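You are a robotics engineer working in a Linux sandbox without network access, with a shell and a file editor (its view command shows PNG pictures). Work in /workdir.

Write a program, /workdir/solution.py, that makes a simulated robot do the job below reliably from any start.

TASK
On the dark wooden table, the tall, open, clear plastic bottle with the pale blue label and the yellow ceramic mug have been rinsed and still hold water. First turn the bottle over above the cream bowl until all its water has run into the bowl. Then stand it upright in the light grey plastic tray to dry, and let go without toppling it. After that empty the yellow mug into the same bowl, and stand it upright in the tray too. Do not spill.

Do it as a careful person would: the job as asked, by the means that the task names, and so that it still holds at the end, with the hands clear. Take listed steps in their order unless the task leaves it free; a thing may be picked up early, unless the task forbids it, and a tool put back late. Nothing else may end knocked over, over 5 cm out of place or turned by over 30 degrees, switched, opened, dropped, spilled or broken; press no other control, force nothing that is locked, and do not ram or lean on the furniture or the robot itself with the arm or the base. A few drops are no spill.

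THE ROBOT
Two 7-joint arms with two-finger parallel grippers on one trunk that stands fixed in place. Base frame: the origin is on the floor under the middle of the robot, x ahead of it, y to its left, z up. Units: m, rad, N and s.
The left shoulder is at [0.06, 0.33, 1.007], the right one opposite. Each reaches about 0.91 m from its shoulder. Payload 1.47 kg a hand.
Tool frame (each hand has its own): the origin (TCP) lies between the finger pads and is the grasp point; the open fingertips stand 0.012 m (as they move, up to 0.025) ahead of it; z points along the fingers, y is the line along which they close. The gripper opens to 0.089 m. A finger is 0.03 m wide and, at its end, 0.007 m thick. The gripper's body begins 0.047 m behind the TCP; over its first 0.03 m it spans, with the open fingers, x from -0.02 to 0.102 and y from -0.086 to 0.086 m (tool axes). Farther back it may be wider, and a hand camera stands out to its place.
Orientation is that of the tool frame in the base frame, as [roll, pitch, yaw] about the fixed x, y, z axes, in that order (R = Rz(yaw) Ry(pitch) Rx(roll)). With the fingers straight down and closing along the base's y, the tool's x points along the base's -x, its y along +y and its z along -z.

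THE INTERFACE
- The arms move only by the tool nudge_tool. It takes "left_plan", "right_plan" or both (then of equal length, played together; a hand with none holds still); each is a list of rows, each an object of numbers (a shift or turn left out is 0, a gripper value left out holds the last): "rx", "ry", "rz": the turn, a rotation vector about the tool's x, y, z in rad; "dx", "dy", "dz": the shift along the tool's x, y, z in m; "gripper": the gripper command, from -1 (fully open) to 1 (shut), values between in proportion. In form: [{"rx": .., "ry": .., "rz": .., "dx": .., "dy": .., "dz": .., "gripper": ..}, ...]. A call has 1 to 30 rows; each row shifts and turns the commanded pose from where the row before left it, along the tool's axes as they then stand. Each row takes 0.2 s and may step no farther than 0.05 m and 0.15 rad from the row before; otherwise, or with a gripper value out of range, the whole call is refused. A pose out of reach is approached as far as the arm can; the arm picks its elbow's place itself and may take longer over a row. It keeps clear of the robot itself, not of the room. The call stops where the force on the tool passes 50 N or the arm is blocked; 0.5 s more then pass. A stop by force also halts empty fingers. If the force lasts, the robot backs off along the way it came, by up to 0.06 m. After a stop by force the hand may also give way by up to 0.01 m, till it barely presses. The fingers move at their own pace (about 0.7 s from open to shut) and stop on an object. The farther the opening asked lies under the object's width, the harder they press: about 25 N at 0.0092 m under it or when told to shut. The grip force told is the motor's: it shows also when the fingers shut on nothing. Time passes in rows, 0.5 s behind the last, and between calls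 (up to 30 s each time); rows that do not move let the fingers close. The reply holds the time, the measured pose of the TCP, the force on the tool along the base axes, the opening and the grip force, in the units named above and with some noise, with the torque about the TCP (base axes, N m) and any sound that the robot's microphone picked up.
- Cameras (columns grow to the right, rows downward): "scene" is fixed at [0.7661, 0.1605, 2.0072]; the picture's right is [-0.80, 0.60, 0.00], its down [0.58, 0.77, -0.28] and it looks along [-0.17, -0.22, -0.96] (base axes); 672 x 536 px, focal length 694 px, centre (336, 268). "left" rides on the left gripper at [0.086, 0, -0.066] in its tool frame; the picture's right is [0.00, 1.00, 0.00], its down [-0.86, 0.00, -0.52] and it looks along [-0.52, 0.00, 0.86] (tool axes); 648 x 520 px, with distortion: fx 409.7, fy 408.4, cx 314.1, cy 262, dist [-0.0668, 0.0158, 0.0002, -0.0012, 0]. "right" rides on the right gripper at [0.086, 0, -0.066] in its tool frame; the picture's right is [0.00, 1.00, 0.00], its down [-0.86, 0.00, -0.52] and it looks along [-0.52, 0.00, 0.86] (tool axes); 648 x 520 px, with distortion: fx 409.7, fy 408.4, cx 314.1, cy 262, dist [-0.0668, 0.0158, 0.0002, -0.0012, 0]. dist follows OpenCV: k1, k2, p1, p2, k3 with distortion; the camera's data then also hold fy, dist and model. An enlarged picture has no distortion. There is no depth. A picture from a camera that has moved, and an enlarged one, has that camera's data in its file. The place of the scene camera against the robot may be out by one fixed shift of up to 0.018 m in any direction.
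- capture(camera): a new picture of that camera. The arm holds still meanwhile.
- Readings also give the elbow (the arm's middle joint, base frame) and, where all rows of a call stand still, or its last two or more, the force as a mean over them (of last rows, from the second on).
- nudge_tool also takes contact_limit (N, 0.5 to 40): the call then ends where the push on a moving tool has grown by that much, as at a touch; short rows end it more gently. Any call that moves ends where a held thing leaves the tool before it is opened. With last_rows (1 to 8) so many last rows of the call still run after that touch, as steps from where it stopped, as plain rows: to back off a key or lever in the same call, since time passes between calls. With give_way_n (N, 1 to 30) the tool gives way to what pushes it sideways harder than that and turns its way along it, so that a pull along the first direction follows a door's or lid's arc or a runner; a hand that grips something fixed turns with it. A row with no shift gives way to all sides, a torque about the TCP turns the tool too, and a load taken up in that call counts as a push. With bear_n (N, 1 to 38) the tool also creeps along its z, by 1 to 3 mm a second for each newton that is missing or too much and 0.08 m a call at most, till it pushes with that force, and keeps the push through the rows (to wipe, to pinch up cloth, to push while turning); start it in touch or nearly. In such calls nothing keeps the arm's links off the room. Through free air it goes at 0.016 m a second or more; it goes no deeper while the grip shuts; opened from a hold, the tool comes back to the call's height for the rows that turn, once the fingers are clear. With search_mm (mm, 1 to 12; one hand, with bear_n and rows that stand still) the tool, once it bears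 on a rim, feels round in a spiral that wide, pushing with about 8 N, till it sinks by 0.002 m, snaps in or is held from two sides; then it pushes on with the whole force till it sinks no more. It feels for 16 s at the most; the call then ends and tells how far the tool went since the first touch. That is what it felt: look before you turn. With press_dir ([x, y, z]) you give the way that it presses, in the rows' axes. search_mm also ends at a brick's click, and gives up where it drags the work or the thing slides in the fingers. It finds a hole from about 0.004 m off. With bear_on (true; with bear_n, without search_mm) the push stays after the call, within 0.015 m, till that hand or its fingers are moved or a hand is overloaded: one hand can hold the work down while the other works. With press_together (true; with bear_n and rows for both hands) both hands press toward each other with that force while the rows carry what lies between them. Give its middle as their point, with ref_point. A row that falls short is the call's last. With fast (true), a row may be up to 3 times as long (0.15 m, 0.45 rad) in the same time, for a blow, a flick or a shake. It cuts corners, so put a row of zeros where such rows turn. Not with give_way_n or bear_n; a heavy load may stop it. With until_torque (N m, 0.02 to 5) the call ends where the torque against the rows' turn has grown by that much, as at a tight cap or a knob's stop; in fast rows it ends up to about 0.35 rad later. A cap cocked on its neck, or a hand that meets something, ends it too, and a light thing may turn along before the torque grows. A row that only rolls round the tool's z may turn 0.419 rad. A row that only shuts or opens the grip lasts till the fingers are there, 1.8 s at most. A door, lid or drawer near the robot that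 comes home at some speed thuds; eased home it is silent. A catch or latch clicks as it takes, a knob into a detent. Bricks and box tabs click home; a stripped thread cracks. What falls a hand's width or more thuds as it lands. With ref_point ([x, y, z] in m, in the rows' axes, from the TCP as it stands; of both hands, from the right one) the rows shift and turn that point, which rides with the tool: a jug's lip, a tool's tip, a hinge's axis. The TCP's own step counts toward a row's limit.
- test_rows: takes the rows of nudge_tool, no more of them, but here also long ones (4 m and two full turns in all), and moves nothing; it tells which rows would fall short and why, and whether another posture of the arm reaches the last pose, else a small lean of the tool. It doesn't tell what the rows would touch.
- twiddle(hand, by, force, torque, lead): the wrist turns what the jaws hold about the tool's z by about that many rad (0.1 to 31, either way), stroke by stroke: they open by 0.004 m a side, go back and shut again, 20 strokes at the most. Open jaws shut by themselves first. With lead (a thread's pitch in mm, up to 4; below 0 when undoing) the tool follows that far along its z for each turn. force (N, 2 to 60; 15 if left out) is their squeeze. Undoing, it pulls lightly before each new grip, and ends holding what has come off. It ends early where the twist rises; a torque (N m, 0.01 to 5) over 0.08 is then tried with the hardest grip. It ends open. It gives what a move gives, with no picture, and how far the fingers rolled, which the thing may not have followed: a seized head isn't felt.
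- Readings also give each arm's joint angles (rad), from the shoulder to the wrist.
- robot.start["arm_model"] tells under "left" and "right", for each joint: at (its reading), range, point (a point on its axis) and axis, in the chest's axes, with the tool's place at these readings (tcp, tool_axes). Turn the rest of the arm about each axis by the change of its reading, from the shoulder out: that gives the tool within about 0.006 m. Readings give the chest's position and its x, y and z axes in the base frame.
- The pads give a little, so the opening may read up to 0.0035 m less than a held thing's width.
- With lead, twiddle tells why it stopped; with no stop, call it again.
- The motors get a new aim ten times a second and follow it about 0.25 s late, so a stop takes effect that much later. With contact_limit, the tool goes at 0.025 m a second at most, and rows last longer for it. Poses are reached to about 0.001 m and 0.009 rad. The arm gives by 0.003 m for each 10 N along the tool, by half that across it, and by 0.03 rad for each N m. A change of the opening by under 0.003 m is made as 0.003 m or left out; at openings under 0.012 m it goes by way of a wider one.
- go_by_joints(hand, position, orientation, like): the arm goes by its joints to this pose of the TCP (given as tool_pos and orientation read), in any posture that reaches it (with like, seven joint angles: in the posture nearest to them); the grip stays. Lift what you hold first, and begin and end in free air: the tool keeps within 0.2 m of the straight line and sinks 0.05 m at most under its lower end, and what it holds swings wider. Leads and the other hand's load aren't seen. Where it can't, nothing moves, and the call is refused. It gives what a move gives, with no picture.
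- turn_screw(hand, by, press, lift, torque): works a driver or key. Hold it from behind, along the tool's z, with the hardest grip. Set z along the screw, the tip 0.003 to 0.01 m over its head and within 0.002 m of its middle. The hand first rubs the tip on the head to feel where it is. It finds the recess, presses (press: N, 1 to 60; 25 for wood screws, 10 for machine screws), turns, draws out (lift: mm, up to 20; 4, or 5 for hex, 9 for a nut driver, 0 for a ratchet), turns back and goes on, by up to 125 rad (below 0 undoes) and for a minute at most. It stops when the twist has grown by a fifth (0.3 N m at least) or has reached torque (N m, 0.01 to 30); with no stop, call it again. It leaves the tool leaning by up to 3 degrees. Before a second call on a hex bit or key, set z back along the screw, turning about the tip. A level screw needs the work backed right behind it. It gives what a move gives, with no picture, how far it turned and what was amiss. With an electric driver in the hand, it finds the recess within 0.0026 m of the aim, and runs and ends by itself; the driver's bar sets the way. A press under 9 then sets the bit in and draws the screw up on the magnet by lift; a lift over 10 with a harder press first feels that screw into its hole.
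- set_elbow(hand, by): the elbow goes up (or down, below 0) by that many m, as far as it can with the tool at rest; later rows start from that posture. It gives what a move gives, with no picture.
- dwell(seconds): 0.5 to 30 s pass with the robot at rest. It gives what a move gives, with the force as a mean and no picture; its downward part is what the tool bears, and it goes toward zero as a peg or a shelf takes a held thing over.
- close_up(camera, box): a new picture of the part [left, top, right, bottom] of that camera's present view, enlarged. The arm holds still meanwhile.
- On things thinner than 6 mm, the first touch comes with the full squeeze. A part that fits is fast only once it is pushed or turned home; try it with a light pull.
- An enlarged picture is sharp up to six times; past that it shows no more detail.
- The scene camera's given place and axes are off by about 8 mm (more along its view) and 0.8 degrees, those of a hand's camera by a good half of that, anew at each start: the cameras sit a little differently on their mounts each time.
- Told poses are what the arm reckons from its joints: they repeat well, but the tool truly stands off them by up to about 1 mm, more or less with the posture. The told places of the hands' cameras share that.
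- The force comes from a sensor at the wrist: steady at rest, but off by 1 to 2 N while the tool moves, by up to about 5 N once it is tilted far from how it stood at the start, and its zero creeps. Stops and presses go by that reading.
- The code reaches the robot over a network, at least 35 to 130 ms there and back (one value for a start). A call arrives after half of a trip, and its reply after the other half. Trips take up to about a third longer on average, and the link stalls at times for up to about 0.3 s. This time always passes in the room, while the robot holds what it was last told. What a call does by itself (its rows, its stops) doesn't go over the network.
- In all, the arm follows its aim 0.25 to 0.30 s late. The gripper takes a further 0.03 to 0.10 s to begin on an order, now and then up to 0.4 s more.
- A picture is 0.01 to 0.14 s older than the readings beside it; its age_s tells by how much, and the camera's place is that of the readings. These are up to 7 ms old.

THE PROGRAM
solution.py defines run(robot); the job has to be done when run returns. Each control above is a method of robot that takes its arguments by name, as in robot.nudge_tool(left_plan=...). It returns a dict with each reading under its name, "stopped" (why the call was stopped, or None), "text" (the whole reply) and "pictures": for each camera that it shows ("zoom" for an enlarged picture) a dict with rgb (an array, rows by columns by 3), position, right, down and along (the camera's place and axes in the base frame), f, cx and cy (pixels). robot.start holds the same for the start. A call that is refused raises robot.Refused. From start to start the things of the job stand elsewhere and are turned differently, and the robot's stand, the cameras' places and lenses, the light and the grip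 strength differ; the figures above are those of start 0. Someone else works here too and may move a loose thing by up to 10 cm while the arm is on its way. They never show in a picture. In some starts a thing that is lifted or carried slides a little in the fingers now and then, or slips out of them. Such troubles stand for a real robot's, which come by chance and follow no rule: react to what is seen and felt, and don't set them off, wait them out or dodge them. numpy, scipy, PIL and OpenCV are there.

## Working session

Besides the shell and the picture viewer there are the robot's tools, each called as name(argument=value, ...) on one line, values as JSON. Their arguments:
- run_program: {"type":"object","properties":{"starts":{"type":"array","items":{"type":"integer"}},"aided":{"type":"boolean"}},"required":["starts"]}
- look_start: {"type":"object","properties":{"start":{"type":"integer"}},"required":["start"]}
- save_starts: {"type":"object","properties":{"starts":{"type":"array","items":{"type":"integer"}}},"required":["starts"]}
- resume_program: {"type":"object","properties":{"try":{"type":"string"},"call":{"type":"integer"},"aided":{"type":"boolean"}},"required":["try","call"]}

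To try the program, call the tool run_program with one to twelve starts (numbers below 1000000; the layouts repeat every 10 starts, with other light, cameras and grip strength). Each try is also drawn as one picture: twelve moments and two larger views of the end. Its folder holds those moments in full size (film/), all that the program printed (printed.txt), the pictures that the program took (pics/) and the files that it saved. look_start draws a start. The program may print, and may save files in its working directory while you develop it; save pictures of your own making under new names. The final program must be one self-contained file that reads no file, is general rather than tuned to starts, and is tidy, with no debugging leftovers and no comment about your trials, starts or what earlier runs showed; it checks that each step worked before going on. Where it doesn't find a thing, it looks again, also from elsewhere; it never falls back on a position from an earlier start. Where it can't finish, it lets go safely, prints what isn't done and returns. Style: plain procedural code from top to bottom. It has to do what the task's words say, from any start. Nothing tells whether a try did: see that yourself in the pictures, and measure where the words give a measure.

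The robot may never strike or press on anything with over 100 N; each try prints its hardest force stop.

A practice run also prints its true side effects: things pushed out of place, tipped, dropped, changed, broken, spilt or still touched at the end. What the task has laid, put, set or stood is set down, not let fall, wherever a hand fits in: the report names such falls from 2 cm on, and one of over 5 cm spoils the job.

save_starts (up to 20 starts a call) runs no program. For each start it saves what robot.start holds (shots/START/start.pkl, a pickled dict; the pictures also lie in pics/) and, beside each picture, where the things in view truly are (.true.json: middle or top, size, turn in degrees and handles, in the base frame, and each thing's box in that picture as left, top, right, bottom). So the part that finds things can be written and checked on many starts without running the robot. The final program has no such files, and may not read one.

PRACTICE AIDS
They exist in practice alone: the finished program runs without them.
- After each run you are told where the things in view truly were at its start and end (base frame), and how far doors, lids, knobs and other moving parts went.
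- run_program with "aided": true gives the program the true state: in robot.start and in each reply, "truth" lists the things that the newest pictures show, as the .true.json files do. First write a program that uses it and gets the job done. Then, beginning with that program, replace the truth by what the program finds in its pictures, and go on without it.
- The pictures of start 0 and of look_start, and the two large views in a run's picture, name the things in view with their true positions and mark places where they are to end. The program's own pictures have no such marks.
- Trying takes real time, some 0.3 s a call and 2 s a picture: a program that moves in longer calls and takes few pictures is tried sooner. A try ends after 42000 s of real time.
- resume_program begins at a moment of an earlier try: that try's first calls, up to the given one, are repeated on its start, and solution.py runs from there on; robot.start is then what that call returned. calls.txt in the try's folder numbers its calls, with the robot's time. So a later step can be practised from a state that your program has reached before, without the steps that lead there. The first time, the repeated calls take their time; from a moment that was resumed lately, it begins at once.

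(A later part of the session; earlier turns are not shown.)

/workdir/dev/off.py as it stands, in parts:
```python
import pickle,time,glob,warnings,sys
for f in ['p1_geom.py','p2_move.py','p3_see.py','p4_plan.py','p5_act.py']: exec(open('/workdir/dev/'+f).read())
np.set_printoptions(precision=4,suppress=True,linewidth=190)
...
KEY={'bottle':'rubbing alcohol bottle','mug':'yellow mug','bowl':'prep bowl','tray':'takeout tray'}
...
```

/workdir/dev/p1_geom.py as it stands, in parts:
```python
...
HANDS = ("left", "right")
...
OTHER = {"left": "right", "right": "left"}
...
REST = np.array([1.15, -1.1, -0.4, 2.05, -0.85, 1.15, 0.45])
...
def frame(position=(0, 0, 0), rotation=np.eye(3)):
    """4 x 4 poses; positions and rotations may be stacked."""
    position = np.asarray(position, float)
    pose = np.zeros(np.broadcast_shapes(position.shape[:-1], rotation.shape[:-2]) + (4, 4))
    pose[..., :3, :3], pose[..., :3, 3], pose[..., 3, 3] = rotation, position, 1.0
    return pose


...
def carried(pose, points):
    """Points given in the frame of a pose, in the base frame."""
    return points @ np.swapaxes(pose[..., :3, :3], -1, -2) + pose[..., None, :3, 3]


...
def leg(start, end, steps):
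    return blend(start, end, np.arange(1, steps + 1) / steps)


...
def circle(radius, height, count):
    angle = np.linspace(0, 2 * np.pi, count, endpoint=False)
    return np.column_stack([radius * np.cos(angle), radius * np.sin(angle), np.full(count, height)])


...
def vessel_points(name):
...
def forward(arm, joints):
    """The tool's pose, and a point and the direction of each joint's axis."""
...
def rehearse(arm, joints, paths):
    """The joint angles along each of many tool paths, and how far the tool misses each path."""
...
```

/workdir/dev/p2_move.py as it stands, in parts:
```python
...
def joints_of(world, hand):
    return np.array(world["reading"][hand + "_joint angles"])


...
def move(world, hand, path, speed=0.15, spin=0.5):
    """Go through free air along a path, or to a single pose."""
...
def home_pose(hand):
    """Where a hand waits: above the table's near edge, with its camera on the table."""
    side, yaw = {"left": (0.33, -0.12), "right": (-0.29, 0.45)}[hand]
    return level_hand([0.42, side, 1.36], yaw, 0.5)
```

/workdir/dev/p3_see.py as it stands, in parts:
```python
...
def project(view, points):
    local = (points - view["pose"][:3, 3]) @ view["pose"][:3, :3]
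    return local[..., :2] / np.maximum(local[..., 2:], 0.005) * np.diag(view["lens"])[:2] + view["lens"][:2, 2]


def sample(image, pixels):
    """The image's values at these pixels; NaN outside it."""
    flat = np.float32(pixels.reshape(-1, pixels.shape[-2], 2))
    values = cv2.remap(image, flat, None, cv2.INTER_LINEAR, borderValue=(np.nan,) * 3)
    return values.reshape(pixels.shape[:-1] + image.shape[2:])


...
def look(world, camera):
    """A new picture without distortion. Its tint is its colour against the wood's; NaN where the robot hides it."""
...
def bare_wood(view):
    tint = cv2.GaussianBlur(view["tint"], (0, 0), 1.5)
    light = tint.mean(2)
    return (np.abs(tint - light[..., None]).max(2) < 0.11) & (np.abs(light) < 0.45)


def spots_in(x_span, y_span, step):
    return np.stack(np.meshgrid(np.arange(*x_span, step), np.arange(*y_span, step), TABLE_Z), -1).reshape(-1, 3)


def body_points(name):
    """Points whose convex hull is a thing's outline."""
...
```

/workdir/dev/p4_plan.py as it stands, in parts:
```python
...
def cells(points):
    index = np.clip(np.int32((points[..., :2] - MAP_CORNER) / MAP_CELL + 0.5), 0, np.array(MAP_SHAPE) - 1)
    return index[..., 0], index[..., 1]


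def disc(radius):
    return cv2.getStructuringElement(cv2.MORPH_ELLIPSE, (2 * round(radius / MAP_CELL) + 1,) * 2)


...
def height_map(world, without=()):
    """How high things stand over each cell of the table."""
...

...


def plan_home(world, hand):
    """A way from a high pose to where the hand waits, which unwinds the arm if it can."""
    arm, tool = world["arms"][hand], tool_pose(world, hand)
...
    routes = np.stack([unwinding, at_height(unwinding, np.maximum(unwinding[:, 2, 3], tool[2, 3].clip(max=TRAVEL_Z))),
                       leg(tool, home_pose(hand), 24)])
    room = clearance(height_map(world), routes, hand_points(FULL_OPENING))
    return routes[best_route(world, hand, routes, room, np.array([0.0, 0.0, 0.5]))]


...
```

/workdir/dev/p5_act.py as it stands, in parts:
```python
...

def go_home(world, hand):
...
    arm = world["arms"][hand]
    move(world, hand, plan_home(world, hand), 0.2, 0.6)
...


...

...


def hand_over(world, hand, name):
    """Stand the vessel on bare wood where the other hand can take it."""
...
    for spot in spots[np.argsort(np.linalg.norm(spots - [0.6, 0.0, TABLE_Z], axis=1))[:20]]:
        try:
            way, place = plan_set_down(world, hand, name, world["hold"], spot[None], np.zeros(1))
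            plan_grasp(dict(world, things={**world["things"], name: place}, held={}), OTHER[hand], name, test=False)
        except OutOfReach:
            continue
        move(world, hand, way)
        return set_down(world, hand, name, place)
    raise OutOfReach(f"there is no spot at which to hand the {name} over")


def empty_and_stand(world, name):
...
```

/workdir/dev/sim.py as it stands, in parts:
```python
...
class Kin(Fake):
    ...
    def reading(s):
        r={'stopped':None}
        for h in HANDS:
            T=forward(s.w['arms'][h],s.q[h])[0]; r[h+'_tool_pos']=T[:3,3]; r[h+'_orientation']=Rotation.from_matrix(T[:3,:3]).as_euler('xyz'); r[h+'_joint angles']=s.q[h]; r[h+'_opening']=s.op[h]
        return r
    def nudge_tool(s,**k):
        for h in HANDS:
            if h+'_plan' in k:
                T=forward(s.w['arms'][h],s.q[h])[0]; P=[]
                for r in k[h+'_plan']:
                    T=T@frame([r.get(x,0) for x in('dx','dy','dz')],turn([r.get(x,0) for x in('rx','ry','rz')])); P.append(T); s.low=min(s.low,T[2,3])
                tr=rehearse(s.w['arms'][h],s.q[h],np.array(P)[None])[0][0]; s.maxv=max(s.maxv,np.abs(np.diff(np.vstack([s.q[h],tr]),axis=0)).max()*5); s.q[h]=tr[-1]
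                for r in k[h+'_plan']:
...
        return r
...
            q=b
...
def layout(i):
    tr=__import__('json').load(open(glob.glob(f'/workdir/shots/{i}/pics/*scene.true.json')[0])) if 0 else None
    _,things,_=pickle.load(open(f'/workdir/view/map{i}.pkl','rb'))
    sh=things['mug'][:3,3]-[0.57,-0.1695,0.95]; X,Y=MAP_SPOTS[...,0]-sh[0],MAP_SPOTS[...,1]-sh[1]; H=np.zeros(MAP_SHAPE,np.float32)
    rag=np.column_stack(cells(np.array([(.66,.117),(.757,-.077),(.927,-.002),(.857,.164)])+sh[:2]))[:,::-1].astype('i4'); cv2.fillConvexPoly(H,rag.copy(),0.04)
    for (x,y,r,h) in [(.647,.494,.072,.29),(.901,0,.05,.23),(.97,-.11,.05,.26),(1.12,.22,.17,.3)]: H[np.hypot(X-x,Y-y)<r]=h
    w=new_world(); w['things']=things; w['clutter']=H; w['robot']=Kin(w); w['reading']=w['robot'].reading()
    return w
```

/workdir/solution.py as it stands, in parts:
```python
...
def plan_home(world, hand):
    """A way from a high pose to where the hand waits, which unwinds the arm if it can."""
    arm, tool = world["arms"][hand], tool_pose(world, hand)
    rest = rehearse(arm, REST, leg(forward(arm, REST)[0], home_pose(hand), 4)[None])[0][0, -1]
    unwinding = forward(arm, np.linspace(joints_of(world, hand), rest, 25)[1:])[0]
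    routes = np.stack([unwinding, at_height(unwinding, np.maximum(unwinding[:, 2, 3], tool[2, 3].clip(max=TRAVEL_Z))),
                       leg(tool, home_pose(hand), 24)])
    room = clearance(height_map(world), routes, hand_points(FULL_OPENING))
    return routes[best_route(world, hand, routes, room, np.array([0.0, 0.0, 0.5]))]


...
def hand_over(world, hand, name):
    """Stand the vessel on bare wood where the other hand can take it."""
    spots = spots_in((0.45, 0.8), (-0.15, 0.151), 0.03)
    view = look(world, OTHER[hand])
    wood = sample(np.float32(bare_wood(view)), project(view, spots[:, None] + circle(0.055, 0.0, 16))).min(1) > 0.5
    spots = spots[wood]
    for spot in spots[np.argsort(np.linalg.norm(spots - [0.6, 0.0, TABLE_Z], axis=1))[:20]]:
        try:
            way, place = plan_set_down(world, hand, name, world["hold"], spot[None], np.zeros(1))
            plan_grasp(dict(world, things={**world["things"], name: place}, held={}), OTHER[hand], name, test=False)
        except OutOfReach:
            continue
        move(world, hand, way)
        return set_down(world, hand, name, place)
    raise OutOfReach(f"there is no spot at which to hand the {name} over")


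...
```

run_program(starts=[32,38], aided=true)

```text
start 32: the program ran to its end; ended at 35 s after 8 calls; force stops 0; side effects: none; picture: runs/009_start32/film.png
truly, at the start (base frame, m): rubbing alcohol bottle middle [0.716, 0.295, 1.059], turned -173.0 degrees; prep bowl middle [0.662, -0.064, 0.978], turned -59.0 degrees; takeout tray middle [0.52, 0.22, 0.967], turned -90.0 degrees; yellow mug middle [0.52, -0.139, 0.998], turned -90.0 degrees
truly, at the end (base frame, m): rubbing alcohol bottle middle [0.716, 0.295, 1.059], turned -173.0 degrees; prep bowl middle [0.662, -0.064, 0.978], turned -59.0 degrees; takeout tray middle [0.52, 0.22, 0.967], turned -90.0 degrees; yellow mug middle [0.52, -0.139, 0.998], turned -90.0 degrees; iron heat dial middle [0.6, 0.546, 1.063], turned to 0.0 degrees (shut 0.0, open 270.0); steam iron middle [0.597, 0.544, 1.092], turned 22.0 degrees
truly, parts that move: iron heat dial turns from 0 (shut) to 270 (open) degrees: 0 at the start, 0 to 0 on the way, 0 at the end
start left ok 6.6s [ 1.06 -1.08 -0.36  2.07 -0.91  1.16  0.54] [-0.69 -0.42  0.17  1.46 -2.48 -1.18  2.57] None 0.0019
start right ok 7.1s [ 1.26 -1.15 -0.43  2.05 -0.81  1.13  0.32] [-0.11 -0.32 -0.17  1.4  -2.52 -1.22  2.45] None 0.0026
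in right ok 7.5s [ 0.   -0.83 -0.07  2.08  0.5   0.96 -0.61] [ 1.65 -0.73 -0.5   1.44  2.25 -1.33 -2.78] None 0.0016
out right ok 9.7s [ 1.26 -1.15 -0.43  2.05 -0.81  1.13  0.32] [-0.1  -0.31 -0.17  1.39 -2.52 -1.22  2.45] None 0.0041
same right ok 0.9s [ 1.26 -1.15 -0.43  2.05 -0.81  1.13  0.32] [-0.1  -0.31 -0.17  1.39 -2.52 -1.22  2.45] None 0.0041
[-0.1  -0.31 -0.17  1.39 -2.52 -1.22  2.45] [0.018, -0.3349, 1.3019]
[-1.59 -0.48  0.58  1.48 -1.81 -1.64  2.08] [0.0909, -0.2341, 1.2869]

start 38: the program ran to its end; ended at 33 s after 8 calls; force stops 0; side effects: none; picture: runs/009_start38/film.png
truly, at the start (base frame, m): rubbing alcohol bottle middle [0.678, 0.338, 1.059], turned 5.0 degrees; prep bowl middle [0.74, -0.128, 0.978], turned -92.0 degrees; takeout tray middle [0.571, 0.166, 0.967], turned -102.0 degrees; yellow mug middle [0.62, -0.189, 0.998], turned -90.0 degrees
truly, at the end (base frame, m): rubbing alcohol bottle middle [0.678, 0.338, 1.059], turned 5.0 degrees; prep bowl middle [0.74, -0.128, 0.978], turned -92.0 degrees; takeout tray middle [0.571, 0.166, 0.967], turned -102.0 degrees; yellow mug middle [0.62, -0.189, 0.998], turned -90.0 degrees; iron heat dial middle [0.7, 0.496, 1.063], turned to 0.0 degrees (shut 0.0, open 270.0)
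truly, parts that move: iron heat dial turns from 0 (shut) to 270 (open) degrees: 0 at the start, 0 to 0 on the way, 0 at the end
start left ok 5.2s [ 1.06 -1.08 -0.36  2.07 -0.91  1.16  0.54] [-0.7  -0.42  0.18  1.46 -2.48 -1.18  2.57] None 0.0018
start right ok 6.5s [ 1.26 -1.15 -0.44  2.05 -0.81  1.13  0.32] [-0.1  -0.32 -0.17  1.4  -2.52 -1.22  2.45] None 0.0014
in right ok 7.5s [ 0.   -0.83 -0.07  2.08  0.5   0.96 -0.61] [ 1.66 -0.73 -0.5   1.43  2.25 -1.33 -2.78] None 0.0041
out right ok 9.8s [ 1.26 -1.15 -0.44  2.05 -0.81  1.13  0.32] [-0.1  -0.32 -0.17  1.4  -2.52 -1.21  2.45] None 0.0041
same right ok 0.8s [ 1.26 -1.15 -0.44  2.05 -0.81  1.13  0.32] [-0.1  -0.32 -0.17  1.4  -2.52 -1.21  2.45] None 0.0051
[-0.1  -0.32 -0.17  1.4  -2.52 -1.21  2.45] [0.0171, -0.3342, 1.301]
[-1.6  -0.49  0.58  1.49 -1.8  -1.65  2.08] [0.0919, -0.2322, 1.286]
```

```bash
cd /workdir/dev && python - <<'EOF'
s=open('p4_plan.py').read()
s=s.replace('''def plan_home(world, hand):''','''def rest_joints(arm, hand):
    return rehearse(arm, REST, leg(forward(arm, REST)[0], home_pose(hand), 4)[None])[0][0, -1]


def plan_home(world, hand):''').replace('''    rest = rehearse(arm, REST, leg(forward(arm, REST)[0], home_pose(hand), 4)[None])[0][0, -1]
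    unwinding = forward(arm, np.linspace(joints_of(world, hand), rest, 25)[1:])[0]
''','''    unwinding = forward(arm, np.linspace(joints_of(world, hand), rest_joints(arm, hand), 25)[1:])[0]
''')
open('p4_plan.py','w').write(s)
s=open('p5_act.py').read()
s=s.replace('''def go_home(world, hand):
    move(world, hand, plan_home(world, hand), 0.2, 0.6)
''','''def go_home(world, hand):
    """Take the hand to where it waits, with the elbow swung outward: from there the wrist stays high in a grasp."""
    arm = world["arms"][hand]
    move(world, hand, plan_home(world, hand), 0.2, 0.6)
    now, wanted = forward(arm, np.array([joints_of(world, hand), rest_joints(arm, hand)]))[1][:, 3, 2]
    if abs(wanted - now) > 0.005:
        world["reading"] = world["robot"].set_elbow(hand=hand, by=float(wanted - now))
''')
open('p5_act.py','w').write(s)
s=open('sim.py').read()
s=s.replace('''def layout(i):''','''    def set_elbow(s,hand,by):
        arm=s.w['arms'][hand]; q=s.q[hand]; T=forward(arm,q)[0]; z=lambda q:forward(arm,q)[1][3,2]; goal=z(q)+by
        for k in range(60):
            _,p,a=forward(arm,q); n=np.linalg.svd(np.hstack([np.cross(a,T[:3,3]-p),a]).T)[2][-1]
            c=[rehearse(arm,q+sg*0.05*n,T[None,None])[0][0,-1] for sg in(1,-1)]; b=min(c,key=lambda c:abs(z(c)-goal))
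            if abs(z(b)-goal)>=abs(z(q)-goal): break
            q=b
        s.q[hand]=q; return s.reading()
def layout(i):''')
s=s.replace("        return s.reading()\n    def set_elbow","""                for r in k[h+'_plan']:
                    if 'gripper' in r: s.op[h]=0.0888 if r['gripper']<0 else {'bottle':0.059,'mug':0.075}[s.name]
        r=s.reading(); r['stopped']='touch' if 'contact_limit' in k else None
        return r
    def set_elbow""")
open('sim.py','w').write(s)
EOF
cat > t14.py <<'EOF'
exec(open('sim.py').read())
import os
if os.environ.get('SW'): REST=REST+float(os.environ['SW'])*np.array([0.58,-0.1,-0.15,0,-0.55,0.2,0.4])
LOG=[]
def locate(world,name,first=None): pass
def bare_spots(world,hand,spots):
    sh=world['shift']; p=spots[:,:2]-sh
    return spots[(p[:,0]>0.47+0.05+1.2*(p[:,1]-0.15)**2*(p[:,1]<0.15)*0.5)&(cv2.dilate(world['clutter'],disc(0.055))[cells(spots)]==0)]
def wrap(n,tag):
    f=globals()[n]
    def g(w,hand,*a,**k):
        try: r=f(w,hand,*a,**k)
        except OutOfReach: LOG.append(f'{tag}{hand[0]}:X'); raise
        d=w['debug']; b=d['best']; i=d['usable'][b]
        y=np.degrees(r[1]) if tag=='G' else np.degrees(d.get('yaw',0))
        if tag!='H' or d['total'][b]>1.5: LOG.append(f"{tag}{hand[0]}({y:.0f}{'/%.0f'%np.degrees(d['side']) if tag=='P' else ''} n{np.isfinite(d['total']).sum()} r{d['room'][i]*1000:.0f} a{d['arm_room'][b]*1000:.0f} s{d['spare'][b]:.1f} v{d['steps'][b].max():.2f})")
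        return r
    globals()[n]=g
for n,t in(('plan_grasp','G'),('plan_pour','P'),('plan_set_down','S'),('plan_home','H')): wrap(n,t)
def shuffled(w,rng):
    name=rng.choice(list(KEY))
    for _ in range(200):
        a=rng.uniform(0,6.28); T=frame(rng.uniform(0.04,0.1)*np.array([np.cos(a),np.sin(a),0]))@w['things'][name]
        P=carried(T,body_points(name) if name=='tray' else vessel_points(name)); p=P[:,:2]-w['shift']
        if name=='tray': P=np.vstack([P,(P+np.roll(P,1,0))/2,(P*3+np.roll(P,1,0))/4,(P+3*np.roll(P,1,0))/4])
        if cv2.dilate(height_map(w,[name]),disc(0.012))[cells(P)].max()==0 and (p[:,0]>0.41+0.9*np.minimum(p[:,1]-0.15,0)**2).all():
            LOG.append(f'{name}->{T[:2,3].round(3)}'); w['things'][name]=T; return
for k in map(int,sys.argv[1:]):
    LOG.clear(); w=layout(k%10); w['shift']=w['things']['mug'][:2,3]-[0.57,-0.1695]
    if k>=10: shuffled(w,np.random.default_rng(k))
    try:
        for h in HANDS: go_home(w,h)
        for name in('bottle','mug'):
            w['robot'].name=name; empty_and_stand(w,name)
        res='ok'
    except Trouble as e: res='FAIL '+str(e)
    L=[x for j,x in enumerate(LOG) if not(x.endswith('X') and x in LOG[max(0,j-2):j])]
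    print(k,res,*L,'maxv %.1f'%w['robot'].maxv,flush=True)
EOF
python - <<'EOF'
s=open('/workdir/dev/p5_act.py').read()
s=s.replace('''    spots = spots_in((0.45, 0.8), (-0.15, 0.151), 0.03)
    view = look(world, OTHER[hand])
    wood = sample(np.float32(bare_wood(view)), project(view, spots[:, None] + circle(0.055, 0.0, 16))).min(1) > 0.5
    spots = spots[wood]
''','''    spots = bare_spots(world, OTHER[hand], spots_in((0.45, 0.8), (-0.15, 0.151), 0.03))
    spots = spots[cv2.dilate(height_map(world, [name]), disc(0.05))[cells(spots)] == 0]
''').replace('''def hand_over(''','''def bare_spots(world, camera, spots):
    view = look(world, camera)
    return spots[sample(np.float32(bare_wood(view)), project(view, spots[:, None] + circle(0.05, 0.0, 16))).min(1) > 0.5]


def hand_over(''')
open('/workdir/dev/p5_act.py','w').write(s)
EOF
(python t14.py 0 1 2 3 4 > /tmp/a.txt 2>&1 & python t14.py 5 6 7 8 9 > /tmp/b.txt 2>&1; wait) ; cat /tmp/a.txt /tmp/b.txt | cut -c1-600
```

```text
0 ok Gl(30 n29 r12 a63 s0.8 v0.13) Pl:X Sl(7 n9 r30 a101 s0.7 v0.11) Gr(0 n31 r30 a107 s0.7 v0.15) Gr(0 n31 r30 a107 s0.7 v0.15) Pr(-30/-45 n21 r30 a62 s0.8 v0.19) Sr(-7 n50 r18 a85 s0.6 v0.13) Gr(-45 n7 r30 a107 s0.8 v0.17) Pr(-15/75 n25 r30 a103 s0.8 v0.22) Sr(15 n15 r18 a109 s0.9 v0.13) maxv 0.8
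1 ok Gl(30 n30 r18 a64 s0.8 v0.13) Pl(-7/-90 n20 r30 a68 s0.7 v0.19) Sl(38 n72 r12 a104 s0.7 v0.11) Gr(-45 n7 r30 a107 s0.8 v0.17) Pr(-7/60 n30 r30 a92 s0.5 v0.30) Sr(15 n11 r12 a112 s0.8 v0.14) maxv 1.1
2 ok Gl(38 n30 r18 a64 s0.8 v0.13) Pl(22/-90 n36 r30 a83 s1.0 v0.19) Sl(53 n72 r12 a103 s0.8 v0.10) Gr(-45 n6 r30 a110 s0.8 v0.21) Pr(0/60 n32 r30 a98 s0.6 v0.29) Sr(15 n12 r12 a106 s0.9 v0.13) maxv 1.1
3 ok Gr(-15 n22 r30 a95 s0.8 v0.17) Pr(-7/90 n20 r30 a124 s0.3 v0.19) Sr(15 n45 r12 a92 s0.7 v0.12) Gr(-45 n7 r30 a107 s0.8 v0.17) Pr(-7/60 n29 r30 a129 s0.7 v0.38) Sr(-7 n11 r12 a98 s0.5 v0.18) maxv 1.4
4 ok Gl(30 n25 r18 a59 s0.8 v0.14) Pl(0/-90 n21 r30 a58 s0.7 v0.19) Sl(53 n73 r12 a103 s0.8 v0.11) Gr(-45 n7 r30 a107 s0.8 v0.17) Pr(-7/60 n27 r30 a124 s0.4 v0.30) Sr(22 n8 r12 a112 s0.8 v0.17) maxv 1.1
5 ok Gl(30 n23 r18 a58 s0.8 v0.15) Pl:X Sl(7 n9 r30 a95 s0.8 v0.10) Gr(-15 n35 r30 a101 s0.7 v0.16) Gr(-15 n35 r30 a101 s0.7 v0.16) Pr(-30/-45 n17 r30 a73 s1.0 v0.24) Sr(0 n51 r12 a90 s0.8 v0.11) Gr(-45 n8 r30 a105 s0.9 v0.16) Pr(-7/60 n28 r30 a122 s0.5 v0.47) Sr(7 n11 r12 a111 s0.8 v0.13) maxv 1.7
6 ok Gl(30 n27 r18 a67 s0.7 v0.13) Pl(0/-90 n22 r30 a98 s0.8 v0.19) Sl(45 n71 r12 a103 s0.7 v0.11) Gr(-45 n4 r30 a106 s0.7 v0.23) Pr(0/60 n28 r30 a125 s0.5 v0.36) Sr(22 n16 r18 a103 s0.9 v0.13) maxv 1.3
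7 ok Gl(22 n20 r18 a58 s0.8 v0.13) Pl(-7/-90 n7 r30 a60 s0.3 v0.21) Sl(38 n61 r12 a101 s0.5 v0.14) Gr(-45 n8 r30 a105 s0.9 v0.16) Pr(-7/60 n25 r30 a83 s0.3 v0.36) Sr(0 n10 r12 a105 s0.9 v0.12) maxv 1.3
8 ok Gl(45 n33 r12 a64 s0.8 v0.13) Pl(-7/-90 n19 r30 a76 s0.7 v0.18) Sl(38 n68 r12 a103 s0.8 v0.10) Gr(-45 n5 r6 a103 s0.8 v0.20) Pr(0/60 n29 r30 a89 s0.5 v0.40) Sr(7 n11 r12 a107 s0.9 v0.12) maxv 1.4
9 ok Gl(15 n24 r18 a79 s0.6 v0.12) Pl:X Sl(15 n9 r30 a96 s0.8 v0.10) Gr(-7 n32 r30 a101 s0.7 v0.16) Gr(-7 n32 r30 a101 s0.7 v0.16) Pr(-7/90 n19 r18 a81 s0.3 v0.16) Sr(15 n44 r12 a90 s0.7 v0.13) Gr(-45 n6 r30 a104 s0.8 v0.20) Pr(-15/75 n23 r30 a104 s0.7 v0.24) Sr(22 n9 r12 a114 s0.8 v0.18) maxv 0.9
```

```bash
cd /workdir/dev && cat build.sh && wc -l p*.py && cat p1_geom.py p2_move.py
```

```text
#!/bin/bash
# build.sh [dbg]
cd /workdir/dev
python - "$@" <<'PY'
import sys
parts=[open(f).read().strip('\n') for f in ['p1_geom.py','p2_move.py','p3_see.py','p4_plan.py','p5_act.py']]
if sys.argv[1:]: parts+= [open(a+'.py').read() for a in sys.argv[1:]]
else: parts=['\n'.join(l for l in p.split('\n') if 'world["debug"]' not in l) for p in parts]
open('/workdir/solution.py','w').write('\n\n\n'.join(parts)+'\n')
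PY
  218 p1_geom.py
   67 p2_move.py
  301 p3_see.py
  180 p4_plan.py
  166 p5_act.py
  932 total
"""Empty the bottle and then the mug into the bowl, and stand each of them in the tray."""

import cv2
import numpy as np
from scipy.optimize import least_squares
from scipy.spatial.transform import Rotation

TABLE_Z = 0.95
UP = np.array([0.0, 0.0, 1.0])
HANDS = ("left", "right")
OUTWARD = {"left": 1.0, "right": -1.0}
OTHER = {"left": "right", "right": "left"}
FULL_OPENING = 0.089
REST = np.array([1.15, -1.1, -0.4, 2.05, -0.85, 1.15, 0.45])
TRAVEL_Z = TABLE_Z + 0.36

# Round things, as (radius, height) from the foot to the top.
PROFILE = {
    "bottle": [(0.0305, 0.0), (0.0315, 0.003), (0.0315, 0.153), (0.024, 0.175), (0.016, 0.198), (0.015, 0.218)],
    "mug": [(0.035, 0.0), (0.037, 0.005), (0.039, 0.092), (0.037, 0.095)],
    "bowl": [(0.03, 0.0), (0.051, 0.014), (0.058, 0.032), (0.065, 0.053), (0.064, 0.056)],
}
HANDLE = [(0.039, 0.022), (0.066, 0.026), (0.078, 0.042), (0.078, 0.07), (0.068, 0.085), (0.039, 0.085)]
TRAY_HALF = np.array([0.1165, 0.082])
TRAY_HEIGHT, TRAY_FLOOR, TRAY_CORNER, TRAY_TAPER = 0.035, 0.004, 0.018, 0.018
NECK_RING = (0.016, 0.197)

# How each vessel is held (height of the grip, dip of the fingers, how far the grip stays short
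# of the axis) and between which tilts it pours.
GRIP = {"bottle": (0.10, 0.10, 0.0), "mug": (0.066, 0.30, 0.004)}
FLOW = {"bottle": np.radians([80, 125, 155]), "mug": np.radians([55, 100, 120])}


class Trouble(Exception):
    """A step did not work."""


class OutOfReach(Trouble):
    """An arm has no clear way to do a step."""


# ---------------------------------------------------------------- geometry

def turn(vector):
    """Rotation matrices for rotation vectors."""
    vector = np.array(vector, float)
    return Rotation.from_rotvec(vector.reshape(-1, 3)).as_matrix().reshape(vector.shape + (3,))


def turn_vector(matrix):
    return Rotation.from_matrix(matrix.reshape(-1, 3, 3)).as_rotvec().reshape(matrix.shape[:-1])


def frame(position=(0, 0, 0), rotation=np.eye(3)):
    """4 x 4 poses; positions and rotations may be stacked."""
    position = np.asarray(position, float)
    pose = np.zeros(np.broadcast_shapes(position.shape[:-1], rotation.shape[:-2]) + (4, 4))
    pose[..., :3, :3], pose[..., :3, 3], pose[..., 3, 3] = rotation, position, 1.0
    return pose


def upright(position, yaw):
    return frame(position, turn(np.multiply.outer(yaw, UP)))


def raised(pose, by):
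    return frame(np.multiply.outer(by, UP)) @ pose


def at_height(pose, z):
    return raised(pose, z - pose[..., 2, 3])


def backed(pose, by):
    return pose @ frame(np.multiply.outer(by, -UP))


def carried(pose, points):
    """Points given in the frame of a pose, in the base frame."""
    return points @ np.swapaxes(pose[..., :3, :3], -1, -2) + pose[..., None, :3, 3]


def heading(vector):
    return np.arctan2(vector[..., 1], vector[..., 0])


def apart(pose, other):
    return np.linalg.norm(pose[..., :2, 3] - other[..., :2, 3], axis=-1)


def tilt_of(pose):
    return np.arccos(np.clip(pose[2, 2], -1, 1))


def wrapped(angle):
    return (angle + np.pi) % (2 * np.pi) - np.pi


def blend(start, end, share):
    """The poses at the given shares of the way from start to end."""
    start, end, share = start[..., None, :, :], end[..., None, :, :], np.asarray(share)[:, None]
    swing = turn_vector(np.swapaxes(start[..., :3, :3], -1, -2) @ end[..., :3, :3])
    position = start[..., :3, 3] + share * (end[..., :3, 3] - start[..., :3, 3])
    return frame(position, start[..., :3, :3] @ turn(share * swing))


def leg(start, end, steps):
    return blend(start, end, np.arange(1, steps + 1) / steps)


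def through(start, *stops):
    """Routes from a pose through stops, each given with its number of steps."""
    poses = np.broadcast_arrays(start, *[pose for pose, _ in stops])
    return np.concatenate([leg(a, b, steps) for a, b, (_, steps) in zip(poses, poses[1:], stops)], -3)


def level_hand(position, yaw, dip):
    """A tool pose with the camera on top and the fingers dipping a little below the level."""
    along_x = np.array([[0.0, 0, 1], [0, -1, 0], [1, 0, 0]])
    return upright(position, yaw) @ frame(rotation=turn([0, dip, 0]) @ along_x)


# ---------------------------------------------------------------- shapes

def circle(radius, height, count):
    angle = np.linspace(0, 2 * np.pi, count, endpoint=False)
    return np.column_stack([radius * np.cos(angle), radius * np.sin(angle), np.full(count, height)])


BALL = np.vstack([circle(np.cos(angle), np.sin(angle), 10) for angle in np.linspace(-1.3, 1.3, 6)])


def box(*spans, step=0.012):
    """Points on the faces of a box."""
    lines = [np.linspace(low, high, int(np.ceil((high - low) / step)) + 1) for low, high in spans]
    points = np.stack(np.meshgrid(*lines), -1).reshape(-1, 3)
    return points[(np.isclose(points, points.min(0)) | np.isclose(points, points.max(0))).any(1)]


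def vessel_points(name):
    radius, height = np.array(PROFILE[name]).T
    points = [circle(np.interp(z, height, radius), z, 20) for z in np.linspace(0, height[-1], 14)]
    points.append(circle(radius[0] / 2, 0.0, 8))
    if name == "mug":
        points += [np.linspace([a[0], y, a[1]], [b[0], y, b[1]], 4)
                   for a, b in zip(HANDLE, HANDLE[1:]) for y in (-0.006, 0.006)]
    return np.vstack(points)


def hand_parts(opening):
    """The convex parts of a hand, as points in its tool frame."""
    finger = box((-0.015, 0.015), (opening / 2, opening / 2 + 0.012), (-0.04, 0.041 - 0.32 * opening))
    lever = box((-0.008, 0.008), (0.04, 0.06 + 0.3 * opening), (-0.09, -0.045))
    return [finger, finger * [1, -1, 1], lever, lever * [1, -1, 1],
            box((-0.027, 0.027), (-0.051, 0.051), (-0.1, -0.047), step=0.018),
            box((-0.036, 0.036), (-0.052, 0.052), (-0.18, -0.1), step=0.022),
            box((-0.056, -0.03), (-0.017, 0.017), (-0.122, -0.083), step=0.014),
            box((0.07, 0.11), (-0.014, 0.014), (-0.1, -0.066), step=0.014),
            np.vstack([circle(0.04, z, 12) for z in np.linspace(-0.29, -0.19, 6)])]


# ---------------------------------------------------------------- the arms

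def arm_model(start, hand):
    model = {key: np.array(value, float) for key, value in start["arm_model"][hand].items()}
    chest = frame(start["chest position"], np.array(start["chest axes"]).T)
    model["point"] = carried(chest, model["point"])
    model["axis"] = model["axis"] @ chest[:3, :3].T / np.linalg.norm(model["axis"], axis=1)[:, None]
    model["tool"] = chest @ frame(model["tcp"], turn(turn_vector(model["tool_axes"].T)))
    return model


def forward(arm, joints):
    """The tool's pose, and a point and the direction of each joint's axis."""
    motion, points, axes = frame(np.zeros(joints.shape[:-1] + (3,))), [], []
    for i, (point, axis) in enumerate(zip(arm["point"], arm["axis"])):
        points.append(motion[..., :3, :3] @ point + motion[..., :3, 3])
        axes.append(motion[..., :3, :3] @ axis)
        rotation = turn((joints[..., i, None] - arm["at"][i]) * axis)
        motion = motion @ frame(point - rotation @ point, rotation)
    return motion @ arm["tool"], np.stack(points, -2), np.stack(axes, -2)


def rehearse(arm, joints, paths):
    """The joint angles along each of many tool paths, and how far the tool misses each path."""
    joints = np.broadcast_to(joints, (len(paths), 7))
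    track, miss = [], np.zeros(len(paths))
    for goal in np.swapaxes(paths, 0, 1):
        for _ in range(4):
            tool, points, axes = forward(arm, joints)
            error = np.hstack([goal[:, :3, 3] - tool[:, :3, 3],
                               0.3 * turn_vector(goal[:, :3, :3] @ np.swapaxes(tool[:, :3, :3], 1, 2))])
            effect = np.concatenate([np.cross(axes, tool[:, None, :3, 3] - points), 0.3 * axes], 2)
            normal = np.swapaxes(effect, 1, 2) @ effect + 1e-4 * np.eye(6)
            step = (effect @ np.linalg.solve(normal, error[..., None]))[..., 0]
            joints = joints + step / np.maximum(1.0, np.abs(step).max(1, keepdims=True) / 0.25)
        track.append(joints)
        miss = np.maximum(miss, np.linalg.norm(error, axis=1))
    return np.stack(track, 1), miss


def joint_room(arm, track):
    """The least angle that is left, on each track, to a joint's limit or to a straight elbow."""
    low, high = arm["range"].T.copy()
    low[3] = 0.55
    return np.minimum(track - low, high - track).min((1, 2))


def arm_balls(arm, joints):
    """The middles and radii of balls that cover the arm from the elbow to the wrist."""
    _, points, axes = forward(arm, joints)
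    elbow, wrist = points[..., 3, :], points[..., 5, :]
    forearm = axes[..., 4, :] * np.sign(((wrist - elbow) * axes[..., 4, :]).sum(-1, keepdims=True))
    middles = [elbow] + [wrist - back * forearm for back in (0.3, 0.22, 0.15, 0.08)]
    middles += [wrist + side * axes[..., 5, :] for side in (-0.035, 0.035)]
    return np.stack(middles, -2), np.array([0.08, 0.065, 0.06, 0.075, 0.08, 0.05, 0.05])


# ---------------------------------------------------------------- moving

def tool_pose(world, hand):
    reading = world["reading"]
    return frame(reading[hand + "_tool_pos"], Rotation.from_euler("xyz", reading[hand + "_orientation"]).as_matrix())


def joints_of(world, hand):
    return np.array(world["reading"][hand + "_joint angles"])


def rows_between(poses):
    steps = np.linalg.inv(poses[:-1]) @ poses[1:]
    values = np.hstack([steps[:, :3, 3], turn_vector(steps[:, :3, :3])])
    return [dict(zip(("dx", "dy", "dz", "rx", "ry", "rz"), map(float, row))) for row in values]


def paced(poses, speed, spin):
    """One pose for each row of a smooth run through the given ones, at so many m and rad a second."""
    steps = np.linalg.inv(poses[:-1]) @ poses[1:]
    seconds = np.maximum(np.linalg.norm(steps[:, :3, 3], axis=1) / speed,
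                         np.linalg.norm(turn_vector(steps[:, :3, :3]), axis=1) / spin)
    clock = np.concatenate([[0.0], np.cumsum(seconds + 1e-6)])
    pace = np.convolve(np.ones(int(np.ceil(clock[-1] / 0.2))), np.ones(3))
    places = np.interp(np.cumsum(pace) / pace.sum() * clock[-1], clock, np.arange(len(poses)))
    indices = np.minimum(places.astype(int), len(poses) - 2)
    return np.array([blend(poses[i], poses[i + 1], [place - i])[0] for i, place in zip(indices, places)])


def nudge(world, hand, rows, **options):
    """Play rows; notice when a held vessel has left the fingers."""
    world["reading"] = world["robot"].nudge_tool(**{hand + "_plan": rows}, **options)
    if hand in world["held"] and not grips(world, hand, world["held"][hand]):
        raise Trouble(f"the {world['held'].pop(hand)} slipped out of the fingers")
    return world["reading"]["stopped"]


def grips(world, hand, name):
    return abs(world["reading"][hand + "_opening"] + 0.003 - 2 * np.max(PROFILE[name], 0)[0]) < 0.006


def set_fingers(world, hand, command):
    nudge(world, hand, [{"gripper": command}, {}, {}])


def move(world, hand, path, speed=0.15, spin=0.5):
    """Go through free air along a path, or to a single pose."""
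    poses = paced(np.concatenate([tool_pose(world, hand)[None], path.reshape(-1, 4, 4)]), speed, spin)
    for part in np.array_split(poses, int(np.ceil(len(poses) / 30))):
        stopped = nudge(world, hand, rows_between(np.concatenate([tool_pose(world, hand)[None], part])))
        error = np.linalg.inv(tool_pose(world, hand)) @ part[-1]
        if stopped or np.linalg.norm(error[:3, 3]) > 0.008 or np.linalg.norm(turn_vector(error[:3, :3])) > 0.06:
            raise Trouble(f"the {hand} hand did not get through: {stopped or 'it fell short'}")


def lower_to_touch(world, hand, most):
    """Go straight down, slowly, until something bears the hand or its load."""
    for _ in range(int(np.ceil(most / 0.03))):
        if nudge(world, hand, rows_between(raised(tool_pose(world, hand), -0.0015 * np.arange(21))), contact_limit=4):
            return
    raise Trouble(f"the {hand} hand met nothing to set its load on")


def home_pose(hand):
    """Where a hand waits: above the table's near edge, with its camera on the table."""
    side, yaw = {"left": (0.33, -0.12), "right": (-0.29, 0.45)}[hand]
    return level_hand([0.42, side, 1.36], yaw, 0.5)
```

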